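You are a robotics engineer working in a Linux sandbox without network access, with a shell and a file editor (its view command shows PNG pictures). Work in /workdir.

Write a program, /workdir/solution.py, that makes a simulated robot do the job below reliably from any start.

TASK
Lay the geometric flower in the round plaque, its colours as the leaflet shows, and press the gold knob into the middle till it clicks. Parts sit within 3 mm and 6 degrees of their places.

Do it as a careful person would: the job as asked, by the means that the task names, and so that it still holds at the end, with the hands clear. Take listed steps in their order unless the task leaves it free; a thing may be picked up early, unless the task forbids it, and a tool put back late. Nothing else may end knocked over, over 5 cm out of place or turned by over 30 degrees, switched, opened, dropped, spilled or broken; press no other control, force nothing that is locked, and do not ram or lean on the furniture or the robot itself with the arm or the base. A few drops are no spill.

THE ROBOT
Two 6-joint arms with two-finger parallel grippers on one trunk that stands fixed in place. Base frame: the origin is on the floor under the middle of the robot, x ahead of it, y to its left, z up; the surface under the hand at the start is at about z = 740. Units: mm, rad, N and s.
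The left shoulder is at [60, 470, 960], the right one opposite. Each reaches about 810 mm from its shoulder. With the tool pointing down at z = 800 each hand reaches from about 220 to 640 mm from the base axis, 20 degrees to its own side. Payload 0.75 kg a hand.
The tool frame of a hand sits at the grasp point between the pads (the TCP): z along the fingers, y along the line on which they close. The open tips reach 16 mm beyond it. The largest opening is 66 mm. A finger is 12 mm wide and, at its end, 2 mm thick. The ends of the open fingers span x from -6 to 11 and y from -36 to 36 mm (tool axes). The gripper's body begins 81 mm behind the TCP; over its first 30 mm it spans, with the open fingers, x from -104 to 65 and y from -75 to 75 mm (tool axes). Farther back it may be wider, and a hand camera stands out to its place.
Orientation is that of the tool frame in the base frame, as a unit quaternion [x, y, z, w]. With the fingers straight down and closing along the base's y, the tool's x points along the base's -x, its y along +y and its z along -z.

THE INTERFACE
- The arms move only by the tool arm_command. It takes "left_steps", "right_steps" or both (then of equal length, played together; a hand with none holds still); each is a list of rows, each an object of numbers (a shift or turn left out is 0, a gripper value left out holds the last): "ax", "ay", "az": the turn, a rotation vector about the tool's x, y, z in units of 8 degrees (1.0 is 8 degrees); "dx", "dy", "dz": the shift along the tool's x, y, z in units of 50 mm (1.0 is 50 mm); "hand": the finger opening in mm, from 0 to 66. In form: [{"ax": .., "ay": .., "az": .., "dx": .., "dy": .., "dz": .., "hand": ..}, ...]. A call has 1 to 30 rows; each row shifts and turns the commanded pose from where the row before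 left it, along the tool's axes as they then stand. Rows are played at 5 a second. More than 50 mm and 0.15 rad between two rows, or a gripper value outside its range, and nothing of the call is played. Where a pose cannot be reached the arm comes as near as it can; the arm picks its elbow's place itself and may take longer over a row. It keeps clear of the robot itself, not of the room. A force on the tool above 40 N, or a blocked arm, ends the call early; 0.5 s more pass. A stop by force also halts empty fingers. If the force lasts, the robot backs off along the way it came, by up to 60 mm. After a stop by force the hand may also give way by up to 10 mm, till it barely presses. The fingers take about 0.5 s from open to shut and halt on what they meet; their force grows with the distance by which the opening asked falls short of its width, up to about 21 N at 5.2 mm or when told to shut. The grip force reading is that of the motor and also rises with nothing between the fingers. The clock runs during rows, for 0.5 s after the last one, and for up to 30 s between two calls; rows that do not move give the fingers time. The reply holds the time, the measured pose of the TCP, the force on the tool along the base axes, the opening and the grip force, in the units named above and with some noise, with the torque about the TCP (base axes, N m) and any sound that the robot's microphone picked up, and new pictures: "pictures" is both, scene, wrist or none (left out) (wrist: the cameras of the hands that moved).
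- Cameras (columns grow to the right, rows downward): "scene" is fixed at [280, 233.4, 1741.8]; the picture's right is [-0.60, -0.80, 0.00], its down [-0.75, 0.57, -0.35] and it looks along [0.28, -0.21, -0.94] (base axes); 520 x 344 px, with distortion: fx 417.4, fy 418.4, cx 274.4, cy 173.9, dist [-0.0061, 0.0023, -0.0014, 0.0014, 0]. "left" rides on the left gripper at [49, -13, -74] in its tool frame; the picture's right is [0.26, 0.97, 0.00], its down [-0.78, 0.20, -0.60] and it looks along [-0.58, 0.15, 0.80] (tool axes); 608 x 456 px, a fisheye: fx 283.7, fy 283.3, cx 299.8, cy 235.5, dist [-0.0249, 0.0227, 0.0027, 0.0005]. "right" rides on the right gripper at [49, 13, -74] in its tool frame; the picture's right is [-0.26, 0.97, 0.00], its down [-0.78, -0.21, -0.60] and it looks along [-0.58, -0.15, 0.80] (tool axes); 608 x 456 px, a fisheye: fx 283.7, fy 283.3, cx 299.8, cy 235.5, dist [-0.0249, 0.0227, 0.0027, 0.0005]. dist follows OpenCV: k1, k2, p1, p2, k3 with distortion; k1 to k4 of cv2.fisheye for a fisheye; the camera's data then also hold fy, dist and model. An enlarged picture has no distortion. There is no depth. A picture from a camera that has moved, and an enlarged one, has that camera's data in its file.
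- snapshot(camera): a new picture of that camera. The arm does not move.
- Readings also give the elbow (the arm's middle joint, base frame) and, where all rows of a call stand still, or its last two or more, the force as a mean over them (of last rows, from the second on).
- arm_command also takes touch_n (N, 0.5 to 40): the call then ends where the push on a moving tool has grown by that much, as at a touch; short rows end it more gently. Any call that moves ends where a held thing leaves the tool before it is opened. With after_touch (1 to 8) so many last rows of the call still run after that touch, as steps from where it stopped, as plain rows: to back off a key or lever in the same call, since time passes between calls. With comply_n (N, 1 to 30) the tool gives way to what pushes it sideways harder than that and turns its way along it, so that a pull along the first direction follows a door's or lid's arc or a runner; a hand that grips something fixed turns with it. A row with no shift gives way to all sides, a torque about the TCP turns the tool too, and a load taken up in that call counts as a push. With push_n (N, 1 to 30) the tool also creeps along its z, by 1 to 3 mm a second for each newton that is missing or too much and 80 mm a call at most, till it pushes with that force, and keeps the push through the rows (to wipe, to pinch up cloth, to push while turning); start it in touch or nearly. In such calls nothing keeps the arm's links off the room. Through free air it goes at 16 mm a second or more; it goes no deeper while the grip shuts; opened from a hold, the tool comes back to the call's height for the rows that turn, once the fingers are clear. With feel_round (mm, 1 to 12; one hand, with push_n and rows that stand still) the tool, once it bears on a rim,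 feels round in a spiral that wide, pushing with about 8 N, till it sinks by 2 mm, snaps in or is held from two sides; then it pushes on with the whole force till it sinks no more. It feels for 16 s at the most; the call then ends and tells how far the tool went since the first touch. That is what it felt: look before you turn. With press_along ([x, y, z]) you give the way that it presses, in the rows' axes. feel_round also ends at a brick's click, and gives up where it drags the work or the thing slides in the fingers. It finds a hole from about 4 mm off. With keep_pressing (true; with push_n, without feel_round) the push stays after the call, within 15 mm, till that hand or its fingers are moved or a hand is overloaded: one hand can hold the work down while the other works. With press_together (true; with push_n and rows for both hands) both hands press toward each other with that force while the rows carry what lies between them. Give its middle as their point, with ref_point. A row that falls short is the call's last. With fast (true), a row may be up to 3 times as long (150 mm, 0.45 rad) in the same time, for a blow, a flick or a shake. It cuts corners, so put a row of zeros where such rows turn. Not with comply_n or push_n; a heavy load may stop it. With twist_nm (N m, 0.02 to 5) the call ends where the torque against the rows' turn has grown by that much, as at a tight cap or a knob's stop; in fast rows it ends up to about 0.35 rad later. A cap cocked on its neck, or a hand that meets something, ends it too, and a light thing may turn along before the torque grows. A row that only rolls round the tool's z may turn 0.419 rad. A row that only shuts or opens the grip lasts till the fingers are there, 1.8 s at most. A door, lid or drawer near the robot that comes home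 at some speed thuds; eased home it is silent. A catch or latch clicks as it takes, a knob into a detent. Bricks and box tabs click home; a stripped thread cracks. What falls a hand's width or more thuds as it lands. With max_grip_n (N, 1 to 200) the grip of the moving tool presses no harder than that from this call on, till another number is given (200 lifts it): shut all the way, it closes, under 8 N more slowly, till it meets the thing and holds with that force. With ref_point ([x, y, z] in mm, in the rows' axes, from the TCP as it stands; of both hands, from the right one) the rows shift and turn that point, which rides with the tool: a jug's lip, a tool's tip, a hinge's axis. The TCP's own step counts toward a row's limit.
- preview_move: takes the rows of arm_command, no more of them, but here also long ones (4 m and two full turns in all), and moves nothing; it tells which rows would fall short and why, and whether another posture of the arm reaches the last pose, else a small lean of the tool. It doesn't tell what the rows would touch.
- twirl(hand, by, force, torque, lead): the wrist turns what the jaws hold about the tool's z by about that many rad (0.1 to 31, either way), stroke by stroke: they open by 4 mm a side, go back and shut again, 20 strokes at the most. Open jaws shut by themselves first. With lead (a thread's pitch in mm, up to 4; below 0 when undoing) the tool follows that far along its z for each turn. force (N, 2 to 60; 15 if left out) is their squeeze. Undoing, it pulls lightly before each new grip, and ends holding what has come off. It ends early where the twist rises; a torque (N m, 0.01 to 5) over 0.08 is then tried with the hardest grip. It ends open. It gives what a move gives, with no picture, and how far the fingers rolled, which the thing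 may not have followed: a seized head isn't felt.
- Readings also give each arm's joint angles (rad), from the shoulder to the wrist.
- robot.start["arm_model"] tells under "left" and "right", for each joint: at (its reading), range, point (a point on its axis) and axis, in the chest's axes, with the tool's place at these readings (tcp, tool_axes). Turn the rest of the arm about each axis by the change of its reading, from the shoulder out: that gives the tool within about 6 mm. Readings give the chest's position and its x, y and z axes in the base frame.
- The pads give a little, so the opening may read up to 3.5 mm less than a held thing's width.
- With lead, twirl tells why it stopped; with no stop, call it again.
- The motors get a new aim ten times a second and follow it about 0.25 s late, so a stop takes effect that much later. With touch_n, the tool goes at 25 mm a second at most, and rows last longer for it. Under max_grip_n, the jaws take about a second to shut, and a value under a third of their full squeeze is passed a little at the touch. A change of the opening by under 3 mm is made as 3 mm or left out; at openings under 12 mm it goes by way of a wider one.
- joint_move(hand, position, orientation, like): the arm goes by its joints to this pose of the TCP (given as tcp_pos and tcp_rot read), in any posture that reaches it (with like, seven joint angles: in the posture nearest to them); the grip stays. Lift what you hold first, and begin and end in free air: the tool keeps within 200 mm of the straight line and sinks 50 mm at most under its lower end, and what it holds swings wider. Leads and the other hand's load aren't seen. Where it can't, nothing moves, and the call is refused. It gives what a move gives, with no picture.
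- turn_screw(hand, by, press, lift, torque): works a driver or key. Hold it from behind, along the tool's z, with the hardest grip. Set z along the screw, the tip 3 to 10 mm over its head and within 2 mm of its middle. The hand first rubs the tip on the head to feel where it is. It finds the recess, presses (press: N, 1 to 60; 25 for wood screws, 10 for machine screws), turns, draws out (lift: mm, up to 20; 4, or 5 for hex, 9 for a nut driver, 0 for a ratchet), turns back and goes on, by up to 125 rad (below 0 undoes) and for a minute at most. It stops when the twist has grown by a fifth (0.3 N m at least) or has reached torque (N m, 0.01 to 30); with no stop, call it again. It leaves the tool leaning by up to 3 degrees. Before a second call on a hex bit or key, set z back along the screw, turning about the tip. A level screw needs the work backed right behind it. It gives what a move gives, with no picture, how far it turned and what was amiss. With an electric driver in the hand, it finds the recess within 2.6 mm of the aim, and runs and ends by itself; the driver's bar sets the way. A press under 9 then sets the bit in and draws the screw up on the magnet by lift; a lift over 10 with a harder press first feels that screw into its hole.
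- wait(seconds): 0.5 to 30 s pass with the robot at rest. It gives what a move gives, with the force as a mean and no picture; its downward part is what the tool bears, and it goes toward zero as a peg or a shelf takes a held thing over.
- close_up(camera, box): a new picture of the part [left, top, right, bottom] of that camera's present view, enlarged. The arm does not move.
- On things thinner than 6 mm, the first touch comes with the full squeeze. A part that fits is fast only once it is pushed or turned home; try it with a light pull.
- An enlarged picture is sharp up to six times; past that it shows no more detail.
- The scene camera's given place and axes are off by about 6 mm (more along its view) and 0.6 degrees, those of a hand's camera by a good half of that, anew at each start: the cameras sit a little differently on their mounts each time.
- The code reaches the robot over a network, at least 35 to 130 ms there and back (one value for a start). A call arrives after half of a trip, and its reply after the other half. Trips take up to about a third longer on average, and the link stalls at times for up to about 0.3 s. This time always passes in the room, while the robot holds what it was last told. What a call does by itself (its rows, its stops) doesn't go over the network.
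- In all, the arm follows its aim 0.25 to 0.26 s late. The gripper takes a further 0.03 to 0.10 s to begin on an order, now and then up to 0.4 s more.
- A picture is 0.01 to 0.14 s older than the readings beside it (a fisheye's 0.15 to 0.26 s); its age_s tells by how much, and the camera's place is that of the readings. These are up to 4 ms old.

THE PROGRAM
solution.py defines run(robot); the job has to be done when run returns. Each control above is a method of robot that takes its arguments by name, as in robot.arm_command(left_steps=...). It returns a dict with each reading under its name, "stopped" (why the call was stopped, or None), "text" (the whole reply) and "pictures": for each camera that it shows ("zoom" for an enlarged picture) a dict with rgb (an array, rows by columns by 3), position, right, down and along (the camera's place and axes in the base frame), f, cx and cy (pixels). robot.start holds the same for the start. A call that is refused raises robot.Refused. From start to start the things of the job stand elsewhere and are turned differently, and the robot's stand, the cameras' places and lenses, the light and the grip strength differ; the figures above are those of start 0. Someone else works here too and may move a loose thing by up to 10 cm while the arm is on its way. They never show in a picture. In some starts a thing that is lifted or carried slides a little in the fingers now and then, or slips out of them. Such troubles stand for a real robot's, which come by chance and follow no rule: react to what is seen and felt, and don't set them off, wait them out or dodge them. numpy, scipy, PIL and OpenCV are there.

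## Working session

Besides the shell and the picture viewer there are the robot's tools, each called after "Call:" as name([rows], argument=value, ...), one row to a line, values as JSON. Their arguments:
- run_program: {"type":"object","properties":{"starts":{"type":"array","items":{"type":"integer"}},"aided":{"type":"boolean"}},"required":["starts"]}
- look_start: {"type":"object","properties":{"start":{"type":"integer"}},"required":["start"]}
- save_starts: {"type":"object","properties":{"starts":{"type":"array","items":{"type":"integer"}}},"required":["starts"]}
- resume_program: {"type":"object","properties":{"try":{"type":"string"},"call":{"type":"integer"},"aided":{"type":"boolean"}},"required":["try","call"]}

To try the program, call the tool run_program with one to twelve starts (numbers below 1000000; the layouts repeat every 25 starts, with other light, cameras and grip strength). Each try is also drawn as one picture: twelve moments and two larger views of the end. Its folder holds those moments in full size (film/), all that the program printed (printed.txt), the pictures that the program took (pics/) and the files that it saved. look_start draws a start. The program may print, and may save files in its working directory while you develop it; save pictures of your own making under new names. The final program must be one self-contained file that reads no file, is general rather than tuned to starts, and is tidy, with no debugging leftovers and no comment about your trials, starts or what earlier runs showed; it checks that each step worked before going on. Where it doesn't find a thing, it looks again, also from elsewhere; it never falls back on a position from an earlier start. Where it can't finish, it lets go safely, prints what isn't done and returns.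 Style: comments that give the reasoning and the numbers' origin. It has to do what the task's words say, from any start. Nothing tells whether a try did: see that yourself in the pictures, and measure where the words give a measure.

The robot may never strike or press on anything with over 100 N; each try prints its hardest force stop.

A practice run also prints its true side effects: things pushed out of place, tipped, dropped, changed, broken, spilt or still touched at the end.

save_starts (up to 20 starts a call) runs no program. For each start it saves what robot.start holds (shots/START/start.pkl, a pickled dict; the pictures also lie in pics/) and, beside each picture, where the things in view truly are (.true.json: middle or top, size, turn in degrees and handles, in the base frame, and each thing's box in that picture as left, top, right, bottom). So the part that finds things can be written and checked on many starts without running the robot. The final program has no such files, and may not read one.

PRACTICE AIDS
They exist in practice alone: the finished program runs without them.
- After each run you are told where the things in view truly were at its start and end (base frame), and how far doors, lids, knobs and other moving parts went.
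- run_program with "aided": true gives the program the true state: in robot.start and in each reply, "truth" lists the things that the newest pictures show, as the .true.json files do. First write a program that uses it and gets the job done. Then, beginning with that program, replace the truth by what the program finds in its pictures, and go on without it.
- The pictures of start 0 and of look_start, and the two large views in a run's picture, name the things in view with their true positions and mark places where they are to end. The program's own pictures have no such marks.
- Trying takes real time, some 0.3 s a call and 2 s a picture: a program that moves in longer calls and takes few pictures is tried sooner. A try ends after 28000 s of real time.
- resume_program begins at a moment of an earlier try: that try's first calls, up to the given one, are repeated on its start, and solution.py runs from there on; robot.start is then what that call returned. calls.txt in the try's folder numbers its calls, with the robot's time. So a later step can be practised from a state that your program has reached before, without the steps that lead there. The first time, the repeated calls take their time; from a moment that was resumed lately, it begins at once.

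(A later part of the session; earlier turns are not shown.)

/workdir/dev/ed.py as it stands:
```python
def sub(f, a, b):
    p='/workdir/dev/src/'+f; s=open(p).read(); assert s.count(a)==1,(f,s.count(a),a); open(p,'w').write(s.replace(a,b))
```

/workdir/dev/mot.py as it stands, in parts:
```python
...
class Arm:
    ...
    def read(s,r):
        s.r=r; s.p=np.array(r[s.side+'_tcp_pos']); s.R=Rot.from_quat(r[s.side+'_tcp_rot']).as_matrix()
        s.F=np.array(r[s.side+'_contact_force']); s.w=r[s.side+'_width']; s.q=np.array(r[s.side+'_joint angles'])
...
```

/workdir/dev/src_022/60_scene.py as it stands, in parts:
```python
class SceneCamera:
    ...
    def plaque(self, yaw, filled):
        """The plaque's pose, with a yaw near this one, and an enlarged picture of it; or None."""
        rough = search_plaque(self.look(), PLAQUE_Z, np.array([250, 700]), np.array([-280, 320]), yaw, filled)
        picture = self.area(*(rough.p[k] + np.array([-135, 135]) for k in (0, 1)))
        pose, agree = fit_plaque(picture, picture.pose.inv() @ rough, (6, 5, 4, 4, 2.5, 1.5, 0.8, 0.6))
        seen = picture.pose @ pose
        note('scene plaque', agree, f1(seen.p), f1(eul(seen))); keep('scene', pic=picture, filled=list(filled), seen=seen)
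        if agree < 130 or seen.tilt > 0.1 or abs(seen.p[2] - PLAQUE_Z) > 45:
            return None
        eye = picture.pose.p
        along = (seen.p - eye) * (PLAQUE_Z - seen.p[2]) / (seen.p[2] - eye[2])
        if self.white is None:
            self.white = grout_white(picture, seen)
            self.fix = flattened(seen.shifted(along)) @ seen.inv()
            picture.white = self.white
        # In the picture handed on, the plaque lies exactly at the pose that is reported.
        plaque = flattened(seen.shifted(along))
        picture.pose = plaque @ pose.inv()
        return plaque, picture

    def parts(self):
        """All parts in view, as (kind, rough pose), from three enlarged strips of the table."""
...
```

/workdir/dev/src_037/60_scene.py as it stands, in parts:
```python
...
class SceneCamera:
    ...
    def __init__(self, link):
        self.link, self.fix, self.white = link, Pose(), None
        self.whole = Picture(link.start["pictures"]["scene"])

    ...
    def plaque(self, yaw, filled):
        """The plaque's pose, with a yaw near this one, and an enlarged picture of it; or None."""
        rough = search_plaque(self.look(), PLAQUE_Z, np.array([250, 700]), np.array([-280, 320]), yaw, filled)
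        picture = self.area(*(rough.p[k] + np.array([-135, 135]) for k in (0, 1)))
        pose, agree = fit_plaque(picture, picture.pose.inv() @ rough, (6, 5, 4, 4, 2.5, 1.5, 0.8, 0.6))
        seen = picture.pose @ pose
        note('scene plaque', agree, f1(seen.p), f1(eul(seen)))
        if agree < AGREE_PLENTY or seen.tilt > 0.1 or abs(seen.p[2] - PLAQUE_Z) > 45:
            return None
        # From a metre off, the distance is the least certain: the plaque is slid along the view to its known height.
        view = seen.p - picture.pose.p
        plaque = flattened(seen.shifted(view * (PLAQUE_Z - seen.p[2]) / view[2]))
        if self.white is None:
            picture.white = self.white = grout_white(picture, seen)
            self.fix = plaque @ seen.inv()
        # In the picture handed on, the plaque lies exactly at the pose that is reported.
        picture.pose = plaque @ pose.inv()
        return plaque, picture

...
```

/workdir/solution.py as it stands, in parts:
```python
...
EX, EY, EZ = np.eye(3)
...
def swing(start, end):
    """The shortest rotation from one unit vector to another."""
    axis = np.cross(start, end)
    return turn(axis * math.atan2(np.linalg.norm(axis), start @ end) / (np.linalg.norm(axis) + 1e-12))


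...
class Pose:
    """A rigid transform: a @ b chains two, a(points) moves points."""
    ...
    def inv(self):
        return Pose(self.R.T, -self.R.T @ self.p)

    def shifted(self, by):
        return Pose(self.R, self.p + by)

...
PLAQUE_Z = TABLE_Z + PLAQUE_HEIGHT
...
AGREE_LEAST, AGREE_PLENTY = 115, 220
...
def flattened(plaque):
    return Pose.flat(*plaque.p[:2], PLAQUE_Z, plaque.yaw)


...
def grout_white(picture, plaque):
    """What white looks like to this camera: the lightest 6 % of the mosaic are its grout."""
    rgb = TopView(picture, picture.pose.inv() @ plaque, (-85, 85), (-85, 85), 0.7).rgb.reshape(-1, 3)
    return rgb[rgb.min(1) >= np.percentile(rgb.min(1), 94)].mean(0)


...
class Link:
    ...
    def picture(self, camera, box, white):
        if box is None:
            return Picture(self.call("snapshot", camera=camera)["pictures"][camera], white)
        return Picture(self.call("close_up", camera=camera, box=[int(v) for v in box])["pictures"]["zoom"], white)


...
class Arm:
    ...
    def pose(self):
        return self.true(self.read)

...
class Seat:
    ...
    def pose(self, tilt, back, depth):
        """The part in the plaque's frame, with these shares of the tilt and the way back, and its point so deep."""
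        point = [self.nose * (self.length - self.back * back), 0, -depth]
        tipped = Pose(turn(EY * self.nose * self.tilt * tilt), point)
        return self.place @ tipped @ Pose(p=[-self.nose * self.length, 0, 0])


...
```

```bash
cd /workdir/runs; python3 - <<'E'
import glob,collections
C=collections.defaultdict(list)
for d in sorted(glob.glob('03[0-3]_start*')+glob.glob('041_start*')):
    try: L=open(d+'/notes.txt').read().split('\n')
    except: continue
    cur=None
    for l in L:
        if ' PLAN ' in l:
            cur=[l.split()[2],d,l.split()[0],0,l]
            if 'direct True' in l: C[cur[0]].append(cur)
        if cur and ' held ' in l: cur[3]+=0.5
for k,v in C.items(): print(k,len(v),collections.Counter(x[3] for x in v))
for x in C['gold']:
    if x[3]>1: print(x)
E
awk '$1>=455 && $1<=512' 041_start41/notes.txt | grep "PLAN\|held\|hover\|dip\|ahead\|half\|level\|TEXT" | cut -c1-140
```

```text
yellow 102 Counter({1.0: 93, 0: 5, 2.0: 4})
teal 96 Counter({1.0: 96})
blue 98 Counter({1.0: 88, 2.0: 7, 3.0: 2, 0: 1})
green 94 Counter({1.0: 90, 3.0: 2, 2.0: 2})
gold 33 Counter({1.0: 27, 3.0: 3, 2.0: 2, 0: 1})
['gold', '030_start29', '471', 3.0, '471 PLAN gold knob pocket 12 direct True lengthwise False [0.0, -0.56] cost 1.1 opening 44.1']
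['gold', '030_start30', '502', 2.0, '502 PLAN gold knob pocket 12 direct True lengthwise False [0.0, -0.14] cost 0.1 opening 44.0']
['gold', '033_start64', '458', 2.0, '458 PLAN gold knob pocket 12 direct True lengthwise False [0.0, -0.63] cost 1.3 opening 44.1']
['gold', '033_start67', '433', 3.0, '433 PLAN gold knob pocket 12 direct True lengthwise False [0.0, 0.0] cost 0.0 opening 44.0']
['gold', '041_start41', '458', 3.0, '458 PLAN gold knob pocket 12 direct True lengthwise False [0.0, -0.35] cost 0.4 opening 44.1']
458 PLAN gold knob pocket 12 direct True lengthwise False [0.0, -0.35] cost 0.4 opening 44.1
471 held [2.9, 0.4, 26.5] [1.7, 0.4, 0.1] [-0.5, 0.4, 1.2] 0.87
472 hover [-3.2, 1.0, 25.1] [0.3, 9.3, 1.3]
474 held [3.0, 0.4, 26.3] [-0.1, -0.1, 0.1] [0.0, 0.1, -0.1] 0.89
475 hover [-4.8, 0.9, 2.8] [0.4, 9.0, 0.3]
476 hover [-3.2, 1.2, 3.7] [0.1, 8.6, -0.0]
477 dip   [-4.5, -0.2, -1.1] [-0.2, 8.8, -0.2] [-1.0, 0.3, 0.6]
478 dip   [-5.0, -0.4, -4.0] [-0.3, 9.0, -0.2] [-3.6, 3.9, 1.1]
479 ahead [0.7, -2.2, -3.6] [-0.0, 8.3, -0.2] [-2.3, 4.1, 1.5]
480 half  [0.8, -1.0, -4.1] [0.8, -1.0, -3.0] [0.0, 4.3, -0.0] [3.2, -6.4, -1.1]
481 level [0.6, -0.8, -2.7] [0.1, -0.2, -0.4] [4.3, -6.2, -1.0]
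484 held [3.0, 0.4, 26.4] [0.0, 0.0, -0.0] [0.2, 0.0, -0.3] 0.87
485 hover [-3.9, -0.3, 24.7] [0.1, 8.8, -0.2]
487 held [3.1, 0.4, 26.1] [-0.3, -0.0, 0.2] [-0.1, 0.2, 0.1] 0.84
488 hover [-3.3, -0.2, 2.2] [-0.1, 9.1, -0.0]
489 dip   [-3.1, -0.2, -0.9] [0.1, 8.7, -0.2] [0.4, -0.3, 1.5]
490 dip   [-3.6, -0.5, -3.9] [0.0, 8.6, -0.2] [-0.3, 0.3, 2.8]
491 ahead [0.7, -1.0, -4.1] [-0.1, 8.4, -0.1] [-1.7, 5.4, 2.5]
492 half  [1.0, -0.7, -4.1] [1.0, -0.7, -3.1] [0.1, 4.1, 0.1] [3.5, -5.0, -1.1]
493 level [0.9, -0.3, -3.0] [0.1, 0.1, -0.1] [3.8, -5.9, -1.4]
496 held [3.1, 0.4, 26.3] [0.1, 0.0, -0.2] [-0.3, 0.3, 0.7] 0.87
497 hover [-4.7, 0.3, 24.5] [-0.0, 9.0, 0.7]
499 held [3.1, 0.4, 26.2] [-0.1, -0.0, 0.1] [0.1, 0.1, -0.1] 0.87
500 hover [-3.6, -0.8, 3.0] [-0.2, 9.2, -0.1]
501 dip   [-2.6, -0.1, -2.8] [-0.0, 9.0, -0.1] [1.0, -0.6, 0.6]
502 ahead [1.4, -0.5, -5.2] [-0.2, 8.3, -0.3] [-1.1, 5.2, 1.4]
503 half  [1.5, -0.2, -6.8] [1.6, -0.1, -5.8] [-0.2, 4.0, -0.0] [4.6, -5.2, -2.5]
504 level [1.3, -0.1, -6.4] [0.0, -0.2, -0.3] [5.2, -8.1, -1.0]
```

```bash
cd /workdir/dev; python3 - <<'E'
from ed import sub
sub('60_scene.py','self.link, self.fix, self.white = link, Pose(), None','self.link, self.fix, self.is_fixed, self.white = link, Pose(), False, None')
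sub('60_scene.py','''        if agree < AGREE_PLENTY or seen.tilt > 0.1 or abs(seen.p[2] - PLAQUE_Z) > 45:
            return None
        # From a metre off, the distance is the least certain: the plaque is slid along the view to its known height.
        view = seen.p - picture.pose.p
        plaque = flattened(seen.shifted(view * (PLAQUE_Z - seen.p[2]) / view[2]))
        if self.white is None:
            picture.white = self.white = grout_white(picture, seen)
            self.fix = plaque @ seen.inv()
''','''        eye = picture.pose.p
        # The camera's errors make up to 3 % of its distance; the leaflet's print would seem over twice as far.
        if agree < AGREE_PLENTY or seen.tilt > 0.1 or abs(seen.p[2] - PLAQUE_Z) > 0.1 * np.linalg.norm(seen.p - eye):
            return None
        # The plaque lies level, so its tilt is the camera's own, and the view is turned back by that.
        # The distance is the least certain: the plaque is slid along the view to its known height.
        view = (np.eye(3) if self.is_fixed else swing(seen.R[:, 2], EZ)) @ (seen.p - eye)
        plaque = flattened(Pose(seen.R, eye + view * (PLAQUE_Z - eye[2]) / view[2]))
        if not self.is_fixed:
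            picture.white = self.white = grout_white(picture, seen)
            self.fix, self.is_fixed = plaque @ seen.inv() @ self.fix, True
''')
import glob
fs=sorted(glob.glob('src_037/*.py'))+['dbg.py']
open('../solution.py','w').write('\n\n\n'.join(open(f).read().strip('\n') for f in fs)+'\n')
E
```

```text
(no output)
```

Call:
run_program(starts=[37])

```text
start 37: the program ran to its end; ended at 849 s after 564 calls; force stops 0; side effects: none; picture: runs/042_start37/film.png
truly, at the start (base frame, mm): round plaque middle [558.0, 8.0, 751.0], turned -86.0 degrees; yellow petal middle [475.0, 322.0, 754.0], turned 11.0 degrees; teal petal middle [479.0, 258.0, 754.0], turned -1.0 degrees; yellow petal middle [560.0, 328.0, 754.0], turned -4.0 degrees; teal petal middle [483.0, 195.0, 754.0], turned 7.0 degrees; yellow petal middle [593.0, 186.0, 754.0], turned -10.0 degrees; teal petal middle [565.0, 264.0, 754.0], turned 8.0 degrees; blue petal middle [508.0, -221.0, 754.0], turned 14.0 degrees; green petal middle [515.0, -285.0, 754.0], turned -178.0 degrees; blue petal middle [665.0, -177.0, 754.0], turned -40.0 degrees; green petal middle [483.0, -359.0, 754.0], turned -155.0 degrees; blue petal middle [670.0, -291.0, 754.0], turned 94.0 degrees; green petal middle [591.0, -220.0, 754.0], turned -78.0 degrees; gold knob middle [657.0, 337.0, 756.0], turned 126.0 degrees; wide petal board middle [560.0, -279.0, 743.0], turned -83.0 degrees; slim petal board middle [549.0, 263.0, 743.0], turned -86.0 degrees
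truly, at the end (base frame, mm): round plaque middle [545.0, 8.0, 751.0], turned -85.0 degrees; yellow petal middle [550.0, -44.0, 765.0], turned -85.0 degrees; teal petal middle [592.0, -14.0, 765.0], turned -26.0 degrees; yellow petal middle [587.0, 38.0, 765.0], turned 36.0 degrees; teal petal middle [502.0, -22.0, 765.0], turned -145.0 degrees; yellow petal middle [497.0, 30.0, 765.0], turned 155.0 degrees; teal petal middle [540.0, 60.0, 765.0], turned -85.0 degrees; blue petal middle [581.0, 88.0, 765.0], turned 65.0 degrees; green petal middle [494.0, 79.0, 765.0], turned 125.0 degrees; blue petal middle [458.0, 0.0, 765.0], turned -175.0 degrees; green petal middle [632.0, 16.0, 765.0], turned 5.0 degrees; blue petal middle [596.0, -63.0, 764.0], turned -55.0 degrees; green petal middle [508.0, -72.0, 765.0], turned -115.0 degrees; gold knob middle [545.0, 8.0, 767.0], turned 40.0 degrees; slim petal board middle [549.0, 263.0, 743.0], turned -86.0 degrees; wide petal board middle [560.0, -279.0, 743.0], turned -84.0 degrees
The flower is laid and the knob has clicked.
calls 564 t 847.7
```

```bash
cd /workdir; cat > solution.py <<'E'
def run(robot):
    print(robot.start["text"][:900])
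E
awk '$1>=430' runs/042_start37/notes.txt | grep "PLAN\|held\|hover\|dip\|ahead\|half\|level\|TEXT\|press" | cut -c1-130 | head -30
```

```text
434 held [2.0, 0.4, 23.1] [-0.1, -0.4, 0.8] [0.1, -0.1, 0.4] 0.73
435 hover [-2.4, -0.8, 30.5] [0.7, -6.1, 0.6]
436 hover [1.6, 2.4, 20.2] [0.2, -6.0, -0.1]
438 held [2.1, 0.4, 22.9] [0.1, 0.1, 0.1] [0.0, -0.1, 0.1] 0.77
439 hover [2.0, 1.5, 5.0] [0.2, -6.2, -0.0]
440 hover [3.6, 0.0, 4.0] [-0.1, -6.2, -0.1]
441 dip   [3.7, -0.4, -2.7] [-0.0, -6.3, 0.0] [0.1, 0.4, 1.5]
442 ahead [-1.6, -0.0, -3.6] [-0.1, -6.1, 0.1] [-2.1, -3.1, -0.2]
443 half  [-1.1, -0.5, -7.2] [-1.2, -0.5, -5.2] [0.0, -3.2, -0.0] [2.7, 3.9, -1.9]
444 level [-0.2, -0.6, -7.0] [0.1, -0.1, 0.0] [2.6, 4.5, -0.6]
460 PLAN gold knob pocket 12 direct True lengthwise False [0.0, -0.28] cost 0.2 opening 44.0
470 held [1.1, 0.4, 24.8] [1.5, 0.4, 0.5] [-0.9, -0.1, 2.0] 0.88
471 hover [-2.9, 3.9, 29.1] [0.6, 9.0, 2.5]
473 held [1.1, 0.4, 24.7] [-0.0, -0.0, 0.0] [-0.2, 0.0, 0.5] 0.9
474 hover [-1.8, 3.5, 6.8] [0.2, 8.5, 0.4]
475 hover [-3.4, 2.7, 3.4] [0.2, 8.5, 0.3]
476 hover [-4.1, -0.5, 3.7] [-0.1, 8.9, 0.1]
477 dip   [-3.9, 0.1, -2.3] [0.1, 8.8, -0.1] [-0.9, 1.3, 1.1]
478 ahead [2.7, -1.1, -3.4] [0.2, 8.4, -0.5] [-2.3, 7.2, 2.2]
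479 half  [2.3, -0.3, -4.0] [2.4, -0.3, -3.1] [0.2, 4.0, 0.0] [3.5, -5.2, -1.6]
480 level [1.6, -0.0, -3.2] [0.7, -0.2, -0.0] [4.2, -8.0, -1.2]
483 held [1.0, 0.5, 24.8] [0.1, 0.1, -0.1] [0.8, -1.3, -2.4] 0.85
484 hover [-4.0, 0.4, 28.0] [0.9, 7.2, -2.3]
486 held [1.3, 0.3, 24.6] [-0.3, -0.1, 0.2] [-0.6, 1.3, 1.3] 0.88
487 hover [-3.0, 0.8, 4.2] [-0.6, 9.8, 1.3]
488 dip   [-1.9, -0.4, -0.1] [-0.1, 8.4, 0.2] [3.1, -6.6, -1.4]
489 dip   [-3.2, -0.5, -4.0] [-0.1, 8.7, -0.1] [-0.2, -2.0, 2.1]
490 ahead [1.2, -0.9, -4.4] [-0.1, 8.6, 0.1] [-2.4, 6.9, 1.3]
491 half  [1.7, 0.2, -6.3] [1.7, 0.2, -5.2] [-0.1, 4.5, 0.0] [3.9, -4.4, -2.0]
492 level [1.6, 0.3, -6.1] [0.2, 0.1, 0.2] [5.6, -7.2, -2.8]
```

Call:
resume_program(try="037_start37", call=514)

```text
start 37: the program ran to its end; ended at 790 s after 0 calls; force stops 0; side effects: plaque boss is still touched; picture: runs/043_start37/film.png
truly, at the start (base frame, mm): round plaque middle [558.0, 8.0, 751.0], turned -86.0 degrees; yellow petal middle [475.0, 322.0, 754.0], turned 11.0 degrees; teal petal middle [479.0, 258.0, 754.0], turned -1.0 degrees; yellow petal middle [560.0, 328.0, 754.0], turned -4.0 degrees; teal petal middle [483.0, 195.0, 754.0], turned 7.0 degrees; yellow petal middle [593.0, 186.0, 754.0], turned -10.0 degrees; teal petal middle [565.0, 264.0, 754.0], turned 8.0 degrees; blue petal middle [508.0, -221.0, 754.0], turned 14.0 degrees; green petal middle [515.0, -285.0, 754.0], turned -178.0 degrees; blue petal middle [665.0, -177.0, 754.0], turned -40.0 degrees; green petal middle [483.0, -359.0, 754.0], turned -155.0 degrees; blue petal middle [670.0, -291.0, 754.0], turned 94.0 degrees; green petal middle [591.0, -220.0, 754.0], turned -78.0 degrees; gold knob middle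 [657.0, 337.0, 756.0], turned 126.0 degrees; wide petal board middle [560.0, -279.0, 743.0], turned -83.0 degrees; slim petal board middle [549.0, 263.0, 743.0], turned -86.0 degrees
truly, at the end (base frame, mm): round plaque middle [362.0, -21.0, 751.0], turned -85.0 degrees; yellow petal middle [367.0, -72.0, 765.0], turned -84.0 degrees; teal petal middle [409.0, -43.0, 765.0], turned -24.0 degrees; yellow petal middle [404.0, 9.0, 765.0], turned 35.0 degrees; teal petal middle [320.0, -50.0, 765.0], turned -145.0 degrees; yellow petal middle [315.0, 1.0, 765.0], turned 156.0 degrees; teal petal middle [357.0, 32.0, 765.0], turned -85.0 degrees; blue petal middle [398.0, 59.0, 765.0], turned 65.0 degrees; green petal middle [312.0, 50.0, 765.0], turned 125.0 degrees; blue petal middle [275.0, -28.0, 765.0], turned -175.0 degrees; green petal middle [450.0, -12.0, 765.0], turned 5.0 degrees; blue petal middle [412.0, -92.0, 765.0], turned -56.0 degrees; green petal middle [325.0, -101.0, 765.0], turned -115.0 degrees; gold knob middle [363.0, -18.0, 772.0], turned 59.0 degrees; wide petal board middle [560.0, -280.0, 743.0], turned -83.0 degrees; slim petal board middle [548.0, 263.0, 743.0], turned -86.0 degrees
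time_s: 790.4
left_tcp_pos: [364.0, -21.7, 785.0]
left_tcp_rot: [0.664, 0.743, 0.075, -0.033]
left_contact_force: [0.3, -1.6, 13.2]
left_wrist_torque: [0.15, -0.02, 0.04]
left_width: 26.6
left_grip_force: 27.4
left_joint angles: [1.059, 1.206, 0.0, 0.464, -0.12, 1.585, -0.394]
left_elbow: [208.0, 207.0, 1012.2]
left hand out of reach, approached as far as the arm can: row 1 (row 1: joint 2 at its end (1 is at the shoulder); short by 5.0 mm and 0.035 rad)
right_tcp_pos: [277.9, -469.9, 1039.9]
right_tcp_rot: [0.001, 1.0, 0.006, -0.001]
right_contact_force: [-0.1, 0.7, 0.4]
right_wrist_torque: [-0.01, 0.0, 0.0]
right_width: 65.9
right_grip_force: 0.0
right_joint angles: [-0.01, -0.464, 0.0, 2.086, 0.012, 1.522, -0.01]
right_elbow: [-21.0, -469.1, 1255.0]
left joints allow a turn about the tool's z of: [2.618, -3.316]
chest position: [-0.2, 0.0, 960.1]
chest axes: [[1.0, 0.0, 0.0002], [0.0,
```

```bash
cd /workdir; cp dev/sol037.py solution.py; cd runs; python3 - <<'E'
import glob,re,json,numpy as np,collections
R=[]
for d in sorted(glob.glob('03[0-3]_start*')+glob.glob('04[12]_start*')):
    try: L=open(d+'/notes.txt').read().split('\n')
    except: continue
    H=[]
    for l in L:
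        if ' PLAN ' in l: kind=l.split()[2]
        v=lambda:[json.loads(x) for x in re.findall(r'\[[^\]]*\]',l)]
        if ' ahead ' in l: H=[]; A=v()[0]
        if ' half ' in l: H.append(v())
        if ' level ' in l and H: R.append((kind,A,H,v()[0][2]))
for ks in (('yellow','teal'),('blue','green'),('gold',)):
    r=[x for x in R if x[0] in ks]; ok=[x for x in r if x[3]<-4.5]; bad=[x for x in r if x[3]>=-4.5]
    print(ks,len(r),'ok: point z at first half',np.percentile([x[2][0][0][2] for x in ok],[1,50,90,95,100]).round(1),'middle',np.percentile([x[2][0][1][2] for x in ok],[1,50,90,95,100]).round(1),'level',np.percentile([x[3] for x in ok],[1,50,95]).round(1))
    print('   bad (y, point z, middle z, pushes, level):',[(x[2][0][0][1],x[2][0][0][2],x[2][0][1][2],len(x[2]),x[3]) for x in bad])
E
sed -n '/arm.load.bumped = True/,/^SPINS/p' ../dev/src/80_lay.py
```

```text
('yellow', 'teal') 199 ok: point z at first half [-8.  -6.4 -4.9 -4.2 -1.8] middle [-6.1 -4.5 -3.  -2.4  0.1] level [-7.5 -6.5 -5.4]
   bad (y, point z, middle z, pushes, level): [(-0.7, -4.4, -2.5, 2, -4.2), (-0.0, -5.0, -3.1, 1, -4.5), (-1.0, -2.9, -1.1, 2, -4.4), (0.4, -4.6, -2.9, 2, -3.9), (-0.7, -4.3, -2.5, 2, -3.0)]
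('blue', 'green') 198 ok: point z at first half [-8.5 -6.1 -4.7 -4.2 -2.8] middle [-6.6 -4.3 -2.8 -2.3 -0.7] level [-7.5 -6.3 -5.2]
   bad (y, point z, middle z, pushes, level): [(-0.1, -5.6, -3.7, 1, -4.3), (0.1, -6.3, -4.2, 1, -4.5), (1.6, -5.8, -4.0, 1, -4.5), (0.8, -4.4, -2.5, 2, -4.5), (-0.9, -1.9, -0.3, 2, -0.8), (-1.1, -2.6, -0.7, 2, -1.4), (-1.2, -2.6, -0.7, 2, -1.3), (-0.1, -3.8, -1.7, 2, -2.3), (0.6, -3.9, -1.5, 2, -4.0), (0.4, -4.9, -3.1, 1, -4.4), (-0.3, -4.0, -2.1, 2, -4.5), (0.7, -6.1, -4.2, 1, -3.6), (-0.6, -5.3, -3.6, 1, -4.2), (0.9, -2.3, -0.5, 2, -2.1), (0.8, -2.9, -1.0, 2, -2.0), (1.0, -4.7, -2.8, 2, -4.1), (0.4, -4.2, -2.3, 2, -2.5)]
('gold',) 42 ok: point z at first half [-6.8 -5.7 -4.9 -4.8 -3.3] middle [-5.8 -4.8 -3.9 -3.8 -2.4] level [-6.5 -5.6 -4.8]
   bad (y, point z, middle z, pushes, level): [(1.6, -4.8, -3.7, 1, -3.5), (0.7, -3.6, -2.6, 2, -2.3), (-0.1, -3.7, -2.7, 2, -2.0), (0.0, -3.9, -2.9, 2, -2.6), (-0.7, -3.3, -2.3, 2, -1.9), (-0.3, -3.5, -2.5, 2, -3.8), (-0.0, -5.3, -4.3, 1, -4.5), (-0.3, -4.7, -3.6, 1, -4.0), (1.5, -5.5, -4.5, 1, -4.1), (-0.0, -4.8, -3.9, 1, -3.9), (1.5, -5.3, -4.3, 1, -3.7), (1.1, -5.5, -4.6, 1, -4.4), (-0.6, -3.4, -2.3, 2, -3.1), (0.2, -2.8, -1.7, 2, -1.5), (0.2, -4.0, -3.0, 1, -2.8), (0.5, -4.7, -3.6, 1, -3.6), (-1.0, -4.1, -3.0, 1, -2.7), (-0.7, -4.1, -3.1, 1, -3.0), (-0.3, -4.0, -3.1, 1, -3.2)]
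    arm.load.bumped = True
    # The point dips in and is pushed forward. A few newtons guide the part, and do not turn it in the pads.
    ahead = (plaque @ seat.place).R[:, 0] * seat.nose
    arm.steer(tool(1, 1, min(3.5, seat.tilt * seat.length)), force=NO_FORCE, step=3)
    note('dip  ', f1(point()), f1(eul(part())), f1(arm.force))
    if point()[2] > -1.2:
        arm.steer(tool(1, 1, 3), force=-1.5 * EZ)
        note('dip  ', f1(point()), f1(eul(part())), f1(arm.force))
    arm.steer(tool(1, 0, 4), force=2.5 * ahead - 1.5 * EZ, step=2)
    note('ahead', f1(point()), f1(eul(part())), f1(arm.force))
    for down in (3, 6):
        if apart(point(), np.zeros(2)) > 5:
            return False  # the point has not caught in the pocket's corner
        arm.steer(tool(0.75, 0, 5), tool(0.5, 0, POCKET_DEPTH), force=2.5 * ahead - down * EZ, step=2)
        note('half ', f1(point()), f1(part().p), f1(eul(part())), f1(arm.force))
        if part().p[2] < -POCKET_DEPTH / 2:
            break
    if apart(point(), np.zeros(2)) > 3.5:
        return False
    arm.steer(tool(0.25, 0, POCKET_DEPTH), tool(0, 0, POCKET_DEPTH), force=ahead - 5 * EZ)
    note('level', f1(part().p), f1(eul(part())), f1(arm.force))
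    # With one end on the rim, its middle stays half a pocket's depth too high.
    return part().p[2] < -POCKET_DEPTH / 2 - 0.5


SPINS = sorted(np.arange(-6, 7) * 0.5, key=abs)
```

```bash
cd /workdir; ls; ls dev dev/src; wc -l dev/src/* solution.py; ls -t tries 2>/dev/null | head
```

```text
dev
pics
runs
shots
solution.py
start0
dev:
M.pkl
S.py
_all.py
acc.pkl
acc2.pkl
build.py
c1.py
c2.py
c3.py
c3_old.txt
c4.py
cam.py
d1.py
d2.py
d3.py
dbg.py
dbg200.py
e1.py
e2.py
e3.py
e4.py
ed.py
g1.py
ins.py
k1.py
k1.txt
k2.py
k3.py
k4.py
k5.py
k6.py
k7.py
k8.py
k9.py
kin_006_start13.pkl
kin_006_start4.pkl
kn.py
l1.py
m.png
mont.py
mot.py
old70.py
pf.py
pf2.py
pl1.py
r.png
r1.py
r2.py
rect.py
sheet.py
sheet0.png
sheet18.png
sheet9.png
sol020.py
sol037.py
src
src_020
src_022
src_030
src_037
src_old
strips.pkl
summ.py
t.py
tcorr.py
tfar.py
tpush.py
und.py
v1.py
v2.py
w1.py
w2.py
x1.py
x2.py
x3.py
x4.py
x5.py
x6.py
y1.py
y2.py
y3.py
y4.py
z.png

dev/src:
10_geom.py
20_shapes.py
30_plaque.py
40_parts.py
50_arm.py
55_calib.py
60_scene.py
62_leaflet.py
65_grasp.py
70_job.py
75_slide.py
80_lay.py
90_run.py
   144 dev/src/10_geom.py
    51 dev/src/20_shapes.py
   172 dev/src/30_plaque.py
   317 dev/src/40_parts.py
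   282 dev/src/50_arm.py
    69 dev/src/55_calib.py
    87 dev/src/60_scene.py
    47 dev/src/62_leaflet.py
   144 dev/src/65_grasp.py
   216 dev/src/70_job.py
   157 dev/src/75_slide.py
   335 dev/src/80_lay.py
   107 dev/src/90_run.py
  2069 solution.py
  4197 total
```

```bash
cd /workdir/dev; cat src/80_lay.py src/90_run.py
```

```text
# ---------------------------------------------------------------- Laying the parts

BETWEEN_FINGERS = [170, 70, 430, 330]  # the box of a hand's picture that shows a held part


class Load:
    """A part in a hand: its pose in the tool's frame, where it lay, and whether it has run into something."""

    def __init__(self, kind, pose, origin):
        self.kind, self.pose, self.origin, self.bumped = kind, pose, origin, False


def is_holding(arm):
    return arm.load is not None and arm.width > 10  # no part is thinner than 16 mm


def same_turn(kind, pose, yaw):
    """The same part, with its frame turned by its symmetry to lie nearest to this yaw."""
    off = wrap(yaw - pose.yaw)
    return pose @ Pose.flat(0, 0, 0, off if kind.round else off - wrap(off, 2 * math.pi / kind.turns))


def pick(table, arm, kind, pose, grasp):
    """Take a part and lift it. A last look from 22 mm above the grasp leaves little room for the arm's errors."""
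    table.travel(arm, pose @ grasp.approach, 66)
    arm.steer((pose @ grasp.approach).shifted(EZ * 22), step=12)
    seen = table.find(arm.look(), kind, pose, 15)
    if seen is None:
        raise Trouble(f"a {kind.name} is not where it was seen")
    seen = same_turn(kind, seen, pose.yaw)
    if abs(wrap(seen.yaw - pose.yaw)) > 0.25:
        raise Trouble(f"a {kind.name} has been turned")
    target = seen @ grasp.approach
    if not arm.reaches(target, 0.005):
        # Only a changed tilt can cause this, and the tilt is the least certain part of the pose.
        target = Pose(pose.R, seen.p) @ grasp.approach
    arm.steer(target.shifted(EZ * 14), grip=grasp.opening)
    arm.steer(target, step=5)
    note('pick err', f1(arm.pose.p - target.p))
    # Friction makes small corrections overshoot, so a small miss is let be. Too low holds better than too high,
    # and matters only in a pocket, where the fingertips have to stay over the rim.
    for _ in range(3):
        miss = arm.pose.p - target.p + 0.7 * EZ
        if np.linalg.norm(miss[:2] if grasp.lengthwise and miss[2] < 0 else miss) > 2.7:
            arm.steer(target)
            note('pick err', f1(arm.pose.p - target.p))
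    if arm.pose.p[2] > target.p[2] + 3.5:
        raise Trouble(f"a {kind.name} or something beside it is under a finger")
    middle = arm.pose.inv()(seen([0, 0, TIP_HEIGHT]))
    arm.set_grip(0)
    note('width', arm.width)
    # The pads give by up to 3.5 mm.
    if not kind.width - 5 < arm.width < (60 if grasp.lengthwise else kind.width + 3):
        raise Trouble(f"a {kind.name} did not come between the fingers")
    R = grasp.hold.R.T
    arm.load = Load(kind, Pose(R, (middle * [1, grasp.lengthwise, 1]) - R @ EZ * TIP_HEIGHT), seen)
    table.lift(arm)


def see_load(arm):
    """Measure anew how the part sits, as it may have slid. False if it does not sit square between the pads."""
    load = arm.load
    if not is_holding(arm):
        raise Trouble(f"a {load.kind.name} slipped out of the fingers")
    picture = arm.look(BETWEEN_FINGERS)
    pose, share = measure_held(picture, load.kind, load.pose, load.bumped)
    note('held', f1(pose.p), f1((load.pose.inv() @ pose).p), f1(eul(load.pose.inv() @ pose)), f2(share))
    keep('held', pic=picture, name=load.kind.name, expected=load.pose, held=pose, share=share)
    if share > 0.5:
        load.pose = pose
    return share > 0.4


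def insert(table, arm, seat):
    """Bring the held part to the floor of its pocket, by the seat's way. Returns whether it went in.

    Part and plaque are measured by the same camera from the same place, so the camera's errors cancel.
    """
    nose = EX * seat.nose * seat.length

    def tool(*stage):
        return plaque @ seat.pose(*stage) @ arm.load.pose.inv()

    def part():
        return (plaque @ seat.place).inv() @ arm.pose @ arm.load.pose

    def point():
        return part()(nose) - nose

    def hover(height, slack):
        for _ in range(4):
            note('hover', f1(point()), f1(eul(part())))
            if apart(arm.pose.p, tool(1, 1, -height).p) < slack:
                return True
            arm.steer(tool(1, 1, -height))
        return apart(arm.pose.p, tool(1, 1, -height).p) < slack + 0.7

    plaque = table.plaque
    table.travel(arm, tool(1, 1, -20))
    if not see_load(arm):
        return False
    plaque = table.see_plaque(arm.look())
    # The laid parts stand 11 mm high, with 4 mm or more between them and the next one.
    if not hover(18, 4):
        return False
    arm.steer(tool(1, 1, -4))
    see_load(arm)
    plaque = table.see_plaque(arm.look())
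    if not hover(4, 1.3):
        return False
    arm.load.bumped = True
    # The point dips in and is pushed forward. A few newtons guide the part, and do not turn it in the pads.
    ahead = (plaque @ seat.place).R[:, 0] * seat.nose
    arm.steer(tool(1, 1, min(3.5, seat.tilt * seat.length)), force=NO_FORCE, step=3)
    note('dip  ', f1(point()), f1(eul(part())), f1(arm.force))
    if point()[2] > -1.2:
        arm.steer(tool(1, 1, 3), force=-1.5 * EZ)
        note('dip  ', f1(point()), f1(eul(part())), f1(arm.force))
    arm.steer(tool(1, 0, 4), force=2.5 * ahead - 1.5 * EZ, step=2)
    note('ahead', f1(point()), f1(eul(part())), f1(arm.force))
    for down in (3, 6):
        if apart(point(), np.zeros(2)) > 5:
            return False  # the point has not caught in the pocket's corner
        arm.steer(tool(0.75, 0, 5), tool(0.5, 0, POCKET_DEPTH), force=2.5 * ahead - down * EZ, step=2)
        note('half ', f1(point()), f1(part().p), f1(eul(part())), f1(arm.force))
        if part().p[2] < -POCKET_DEPTH / 2:
            break
    if apart(point(), np.zeros(2)) > 3.5:
        return False
    arm.steer(tool(0.25, 0, POCKET_DEPTH), tool(0, 0, POCKET_DEPTH), force=ahead - 5 * EZ)
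    note('level', f1(part().p), f1(eul(part())), f1(arm.force))
    # With one end on the rim, its middle stays half a pocket's depth too high.
    return part().p[2] < -POCKET_DEPTH / 2 - 0.5


SPINS = sorted(np.arange(-6, 7) * 0.5, key=abs)


def free_spots(table, arm):
    """Bare places on the table near an arm: first those well off the plaque, which may have been moved."""
    spots = [np.array([x, y * arm.sign, TABLE_Z]) for x in range(280, 420, 25) for y in range(120, 440, 25)]
    # A part reaches 37 mm from its middle, and the open fingers as far.
    spots = [spot for spot in spots
             if apart(spot, table.plaque.p) > PLAQUE_RADIUS + 60 and apart(spot, arm.shoulder) > 310
             and np.linalg.norm(table.wood - spot[:2], axis=1).min(initial=99) > 40
             and all(apart(spot, pose.p) > 75 for _, pose in table.loose)]
    return sorted(spots, key=lambda spot: (apart(spot, table.plaque.p) < PLAQUE_RADIUS + 130, apart(spot, arm.pose.p)))


def put_down(table, arm, taker):
    """Lay the held part where the taker can best take it, or else where it lay; returns that pose.

    For the other arm, it has to lie as near to it as may be and point at it, so that its hand can lean.
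    """
    load, arm.load = arm.load, None
    hold, yaw = load.pose.inv(), (arm.pose @ load.pose).yaw - arm.bearing(arm.pose.p)
    spots, spins = free_spots(table, arm), [yaw + spin for spin in SPINS]
    if taker is not arm:
        spots, spins = sorted(spots, key=lambda spot: apart(spot, taker.shoulder)), (0, math.pi)
    # A part that lay tilted may have to be let go so, on its edge, for the hand's body to clear the table.
    tilted = Pose(turn(-EZ * load.origin.yaw) @ load.origin.R, EZ * load.origin.tilt * load.kind.width / 2)
    places = (Pose.flat(*spot, taker.bearing(spot) + spin) @ tilt
              for tilt in (Pose(), tilted) for spot in spots for spin in spins)
    place = next((p for p in places if body_is_clear(p @ hold, TABLE_Z + 6) and arm.reaches(p @ hold, 0.1)
                  and body_keeps_off(p @ hold, table.plaque, table.loose)), load.origin)
    note('PUT DOWN', f1(place.p), arm.side, 'for', taker.side)
    table.travel(arm, place @ hold)
    arm.steer((place @ hold).shifted(EZ * 8))
    arm.steer(place @ hold, force=-2 * EZ, step=4)
    table.let_go(arm)
    return place


def take_askew(table, arm, kind, rough, pictures):
    """Take a part that lies on its side or leans on something, across the narrow way of its patch of colour."""
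    floor = table.support(rough.p)
    patch = find_patch(pictures, kind.colour, np.r_[rough.p[:2], floor + 10], table.known_parts())
    keep('patch', pics=pictures, name=kind.name, rough=rough, patch=patch)
    if patch is None:
        raise Trouble(f"a {kind.name} is not where it was seen")
    middle, yaw, width = patch
    bearing = arm.bearing(middle)
    target = arm.tips_at(np.r_[middle[:2], floor + 9], bearing + wrap(yaw - bearing, math.pi), 0.03)
    note('ASKEW', kind.name, f1(middle), f1(math.degrees(yaw)), f1(width))
    table.travel(arm, target, min(66, width + 22))
    arm.steer(target.shifted(EZ * 32))
    arm.steer(target.shifted(EZ * 16))
    if arm.feel_down(16):
        arm.steer(arm.pose.shifted(EZ * 2), force=NO_FORCE)
    arm.set_grip(0)
    note('width', arm.width)
    arm.load = Load(kind, target.inv() @ Pose.flat(*middle[:2], floor, yaw), rough)
    if not is_holding(arm):
        raise Trouble(f"a {kind.name} did not come between the fingers")
    arm.steer(raised(arm.pose, CARRY_Z + 10), step=12)


def lay_flat(table, arm):
    """Set such a part down on the bare table, where it can be found again lying flat.

    Held by its faces, it is let go at a lean of 43 degrees: a petal on its side tips over from 34 degrees on.
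    """
    lean = 0.75 if arm.width < PART_HEIGHT + 4 else 0.0

    def is_clear(tool):
        return (arm.reaches(tool, 0.15) and arm.reaches(raised(tool, CARRY_Z + 10), 0.15)
                and body_keeps_off(tool, table.plaque, table.loose))

    tools = (Pose(tool_axes(arm.bearing(spot) + spin) @ turn(EX * side * lean), spot + EZ * 8) @ Pose(p=-FINGERTIP)
             for spot in free_spots(table, arm) for spin in SPINS for side in (1, -1))
    tool = next(filter(is_clear, tools), None)
    if tool is None:
        raise Trouble("there is no room to lay a part down")
    note('LAY FLAT', f1(tool(FINGERTIP)), lean, f1(eul(tool)), f1(math.degrees(arm.roll(tool))))
    arm.steer(raised(tool, CARRY_Z + 10), step=30)
    arm.steer(tool.shifted(EZ * 24))
    arm.feel_down(26)
    arm.steer(arm.pose, force=NO_FORCE)
    arm.set_grip(arm.width + 9)
    arm.load = None
    arm.steer(arm.pose @ Pose(p=-35 * EZ))
    table.stale = True


def choose_part(table, kind):
    """Take a loose part off the list: one on the plaque first, else the nearest."""
    def misses(pose):
        return sum(apart(pose.p, place) < SAME_PLACE for place in table.missed)

    def candidates():
        return [pose for other, pose in table.loose if other is kind]

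    if all(misses(pose) > 1 for pose in candidates()):
        for picture in table.lookouts():
            spotted = spot_parts(picture, kind.colour, WORK_X, picture.pose.p[1] + np.array([-260, 260]), BOARD_Z)
            table.add_loose([(other, pose) for other, pose, _ in spotted], picture.pose.p)
            if any(misses(pose) <= 1 for pose in candidates()):
                break
    if not candidates():
        raise Trouble(f"no loose {kind.name} is in sight and within reach")
    rough = min(candidates(), key=lambda pose: (misses(pose), -table.support(pose.p), table.distance(pose.p)))
    table.loose = [(other, pose) for other, pose in table.loose if pose is not rough]
    return rough


def plan_grasp(table, arm, kind, pose):
    """The grasp for a part, and the seat that it leads into; no seat if the part has to be laid down nearer first."""
    plans = []
    # The far pockets leave least choice of grasp, so they get the near parts, which leave most.
    pockets = sorted(table.open_pockets(kind), key=lambda k: -apart(table.pocket(k).p, arm.shoulder))
    for rank, index in enumerate(pockets):
        seats = all_seats(kind, index)
        grasp, direct, cost = choose_grasp(arm, kind, pose, table.known_parts(), table.plaque, seats)
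        covered = any(apart(other.p, table.pocket(index).p) < 35 for _, other in table.loose)
        plans.append((cost + 0.5 * rank + 9 * covered, grasp, direct, seats))
    cost, grasp, direct, seats = min(plans, key=lambda plan: plan[0])
    if grasp is None:
        raise Trouble(f"a {kind.name} lies out of reach")
    note('PLAN', kind.name, 'pocket', seats[0].index, 'direct', direct, 'lengthwise', grasp.lengthwise, f2(grasp.key), 'cost', f1(cost), 'opening', f1(grasp.opening))
    return grasp, best_seat(arm, table.plaque, seats, grasp.hold) if direct else None


def locate(table, arm, kind, rough):
    """A part's pose from 70 mm above, and if need be from the side too. One that lies askew is laid flat instead."""
    pictures = []
    for aside in (0, 1.3 * arm.sign):
        above = arm.reaching(arm.short_of(rough.p + EZ * 70), arm.bearing(rough.p) + aside, 0.03)
        table.travel(table.use(arm), above, 66)
        pictures.append(arm.look())
        pose = table.find(pictures[-1], kind, rough, 70)
        if pose:
            # If what was found is a neighbour, the part that was looked for takes its place on the list.
            table.loose = [(other, rough if other is kind and apart(place.p, pose.p) < SAME_PLACE else place)
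                           for other, place in table.loose]
            return pose
    take_askew(table, arm, kind, rough, pictures)
    lay_flat(table, arm)
    return None


def lay(table, kind):
    """Bring one loose part of a kind into one of its pockets.

    If it does not go in as it is held, it is laid down and taken afresh, and after that passed to the other arm.
    """
    rough = choose_part(table, kind)
    first = table.nearest_arm(rough.p)
    second = table.other(first)
    for arm, taker in ((first, first), (first, second), (second, second), (second, first), (first, first)):
        table.missed.append(rough.p)  # till it is in the hand; after a trouble, another part is then tried first
        pose = locate(table, arm, kind, rough)
        if pose is None:
            return
        grasp, seat = plan_grasp(table, arm, kind, pose)
        pick(table, arm, kind, pose, grasp)
        table.missed.pop()
        if kind is KNOB:
            table.clicks_before_knob = table.link.clicks
        if seat and any(insert(table, arm, seat) for _ in range(3)):
            table.let_go(arm)
            if not table.holds(arm, seat.index):
                raise Trouble(f"a {kind.name} does not lie in its pocket")
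            table.seated.add(seat.index)
            return
        rough = put_down(table, arm, taker)
    raise Trouble(f"a {kind.name} does not go into its pocket")


KNOB_TOP = PART_HEIGHT + Knob.DOME - POCKET_DEPTH


def press_knob(table):
    """Press on the seated knob with closed fingertips, harder and harder, till it clicks. True if it has."""
    if table.clicked:
        return True
    arm = table.use(min(table.arms, key=lambda arm: (arm in table.parked, apart(table.plaque.p, arm.shoulder))))
    table.travel(arm, arm.tips_at(table.plaque.p + EZ * 50, None, 0.1), 66)
    dome = arm.tips_at(table.see_plaque(arm.look())(EZ * KNOB_TOP), None, 0.1)
    arm.steer(dome.shifted(EZ * 12), grip=0)
    for _ in range(3):
        arm.steer(dome.shifted(EZ * 5))
        if apart(arm.pose.p, dome.p) < 1.5:
            break
    arm.steer(dome, force=-3 * EZ, step=3)
    note('dome', f1(arm.pose.p - dome.p), f1(arm.force))
    touch = arm.pose
    # Push fits take 5 to 45 N, and the robot stops by itself at 40. Fingers that sink by 8 mm have slid off the dome.
    for force in range(8, 44, 5):
        arm.steer(touch, force=-force * EZ)
        note('press', force, f1(arm.pose.p - dome.p), f1(arm.force), table.link.clicks)
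        if table.clicked or arm.pose.p[2] < touch.p[2] - 8:
            break
    table.let_go(arm)
    table.stale = True
    return table.clicked
# ---------------------------------------------------------------- The job

def free_hands(table):
    """Lay down what a hand still holds, and bring the fingers clear of the work."""
    for arm in table.arms:
        if is_holding(arm):
            put_down(table, arm, arm)
        elif arm not in table.parked:
            table.let_go(arm)


def persist(table, tries, step, *arguments):
    """Repeat a step till it says that it is done. After any trouble, free the hands and look afresh."""
    troubles = 0
    for _ in range(tries):
        try:
            if table.stale:
                free_hands(table)
                table.survey()
            if step(table, *arguments):
                return
            troubles = 0
        except FAULTS as trouble:
            print("Looking again:", trouble)
            note('TROUBLE', trouble, '' if isinstance(trouble, Trouble) else __import__('traceback').format_exc())
            troubles, table.stale = troubles + 1, True
            if troubles >= min(tries, 10):  # by then each part of a kind has been tried three times
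                raise
    raise Trouble("a step did not come to its end")


def read_leaflet(table):
    """Learn which colour belongs in which pocket. The plaque looks the same after a sixth of a turn."""
    y = table.plaque.p[1]

    def pictures():
        yield table.scene.look(leaflet_plane(y)([(up, across, 0) for up in PAGE_X for across in PAGE_Y]))
        yield table.scene.look()
        yield from table.lookouts()

    for picture in pictures():
        flower = read_flower(picture, y)
        if flower:
            yaw, table.pattern = flower
            table.plaque = nearest_turn(table.plaque, yaw)
            return True
    raise Trouble("the leaflet cannot be read")


def calibrate_arm(table, arm):
    """A plaque that was moved meanwhile would pass for an error of the arm, so it is looked for once more."""
    calibrate(table.use(arm), table.plaque)
    if apart(table.find_plaque()[0].p, table.plaque.p) > 6:
        raise Trouble("the plaque has been moved")
    return True


def lay_next(table, kinds):
    """Lay one more part, in the leaflet's order: the inner ring, the outer one, the knob. True when none is left."""
    kind = next((kind for kind in kinds if table.open_pockets(kind)), None)
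    if kind is None:
        return True
    if draw_in(table):
        lay(table, kind)
    return False


def make_flower(table):
    persist(table, 4, read_leaflet)
    for arm in table.arms:
        persist(table, 4, calibrate_arm, arm)
    table.align()
    # Each part may take three rounds or so. The looks from above between the stages check all pockets again,
    # and what has come out is laid anew.
    persist(table, 45, lay_next, PETALS)
    table.stale = True
    persist(table, 14, lay_next, KINDS)
    persist(table, 4, press_knob)
    persist(table, 8, lay_next, KINDS)


def put_back(table):
    table.stale = True
    persist(table, 5, push_back)


def withdraw(table):
    """Whatever went before, the hands end empty and folded away."""
    free_hands(table)
    table.fold()


def run(robot):
    table = Table(robot)
    for stage, failure in ((make_flower, "Giving up"), (put_back, "The plaque is not back in its place"),
                           (withdraw, "The hands may not be clear")):
        try:
            stage(table)
        except FAULTS as trouble:
            print(f"{failure}: {trouble}")
    missing = [kind.name for kind in KINDS for _ in table.open_pockets(kind)]
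    if missing or not table.pattern:
        print("Not laid:", ", ".join(missing) or "all parts")
    if not table.clicked:
        print("The knob has not clicked.")
    elif not missing:
        print("The flower is laid and the knob has clicked.")
```

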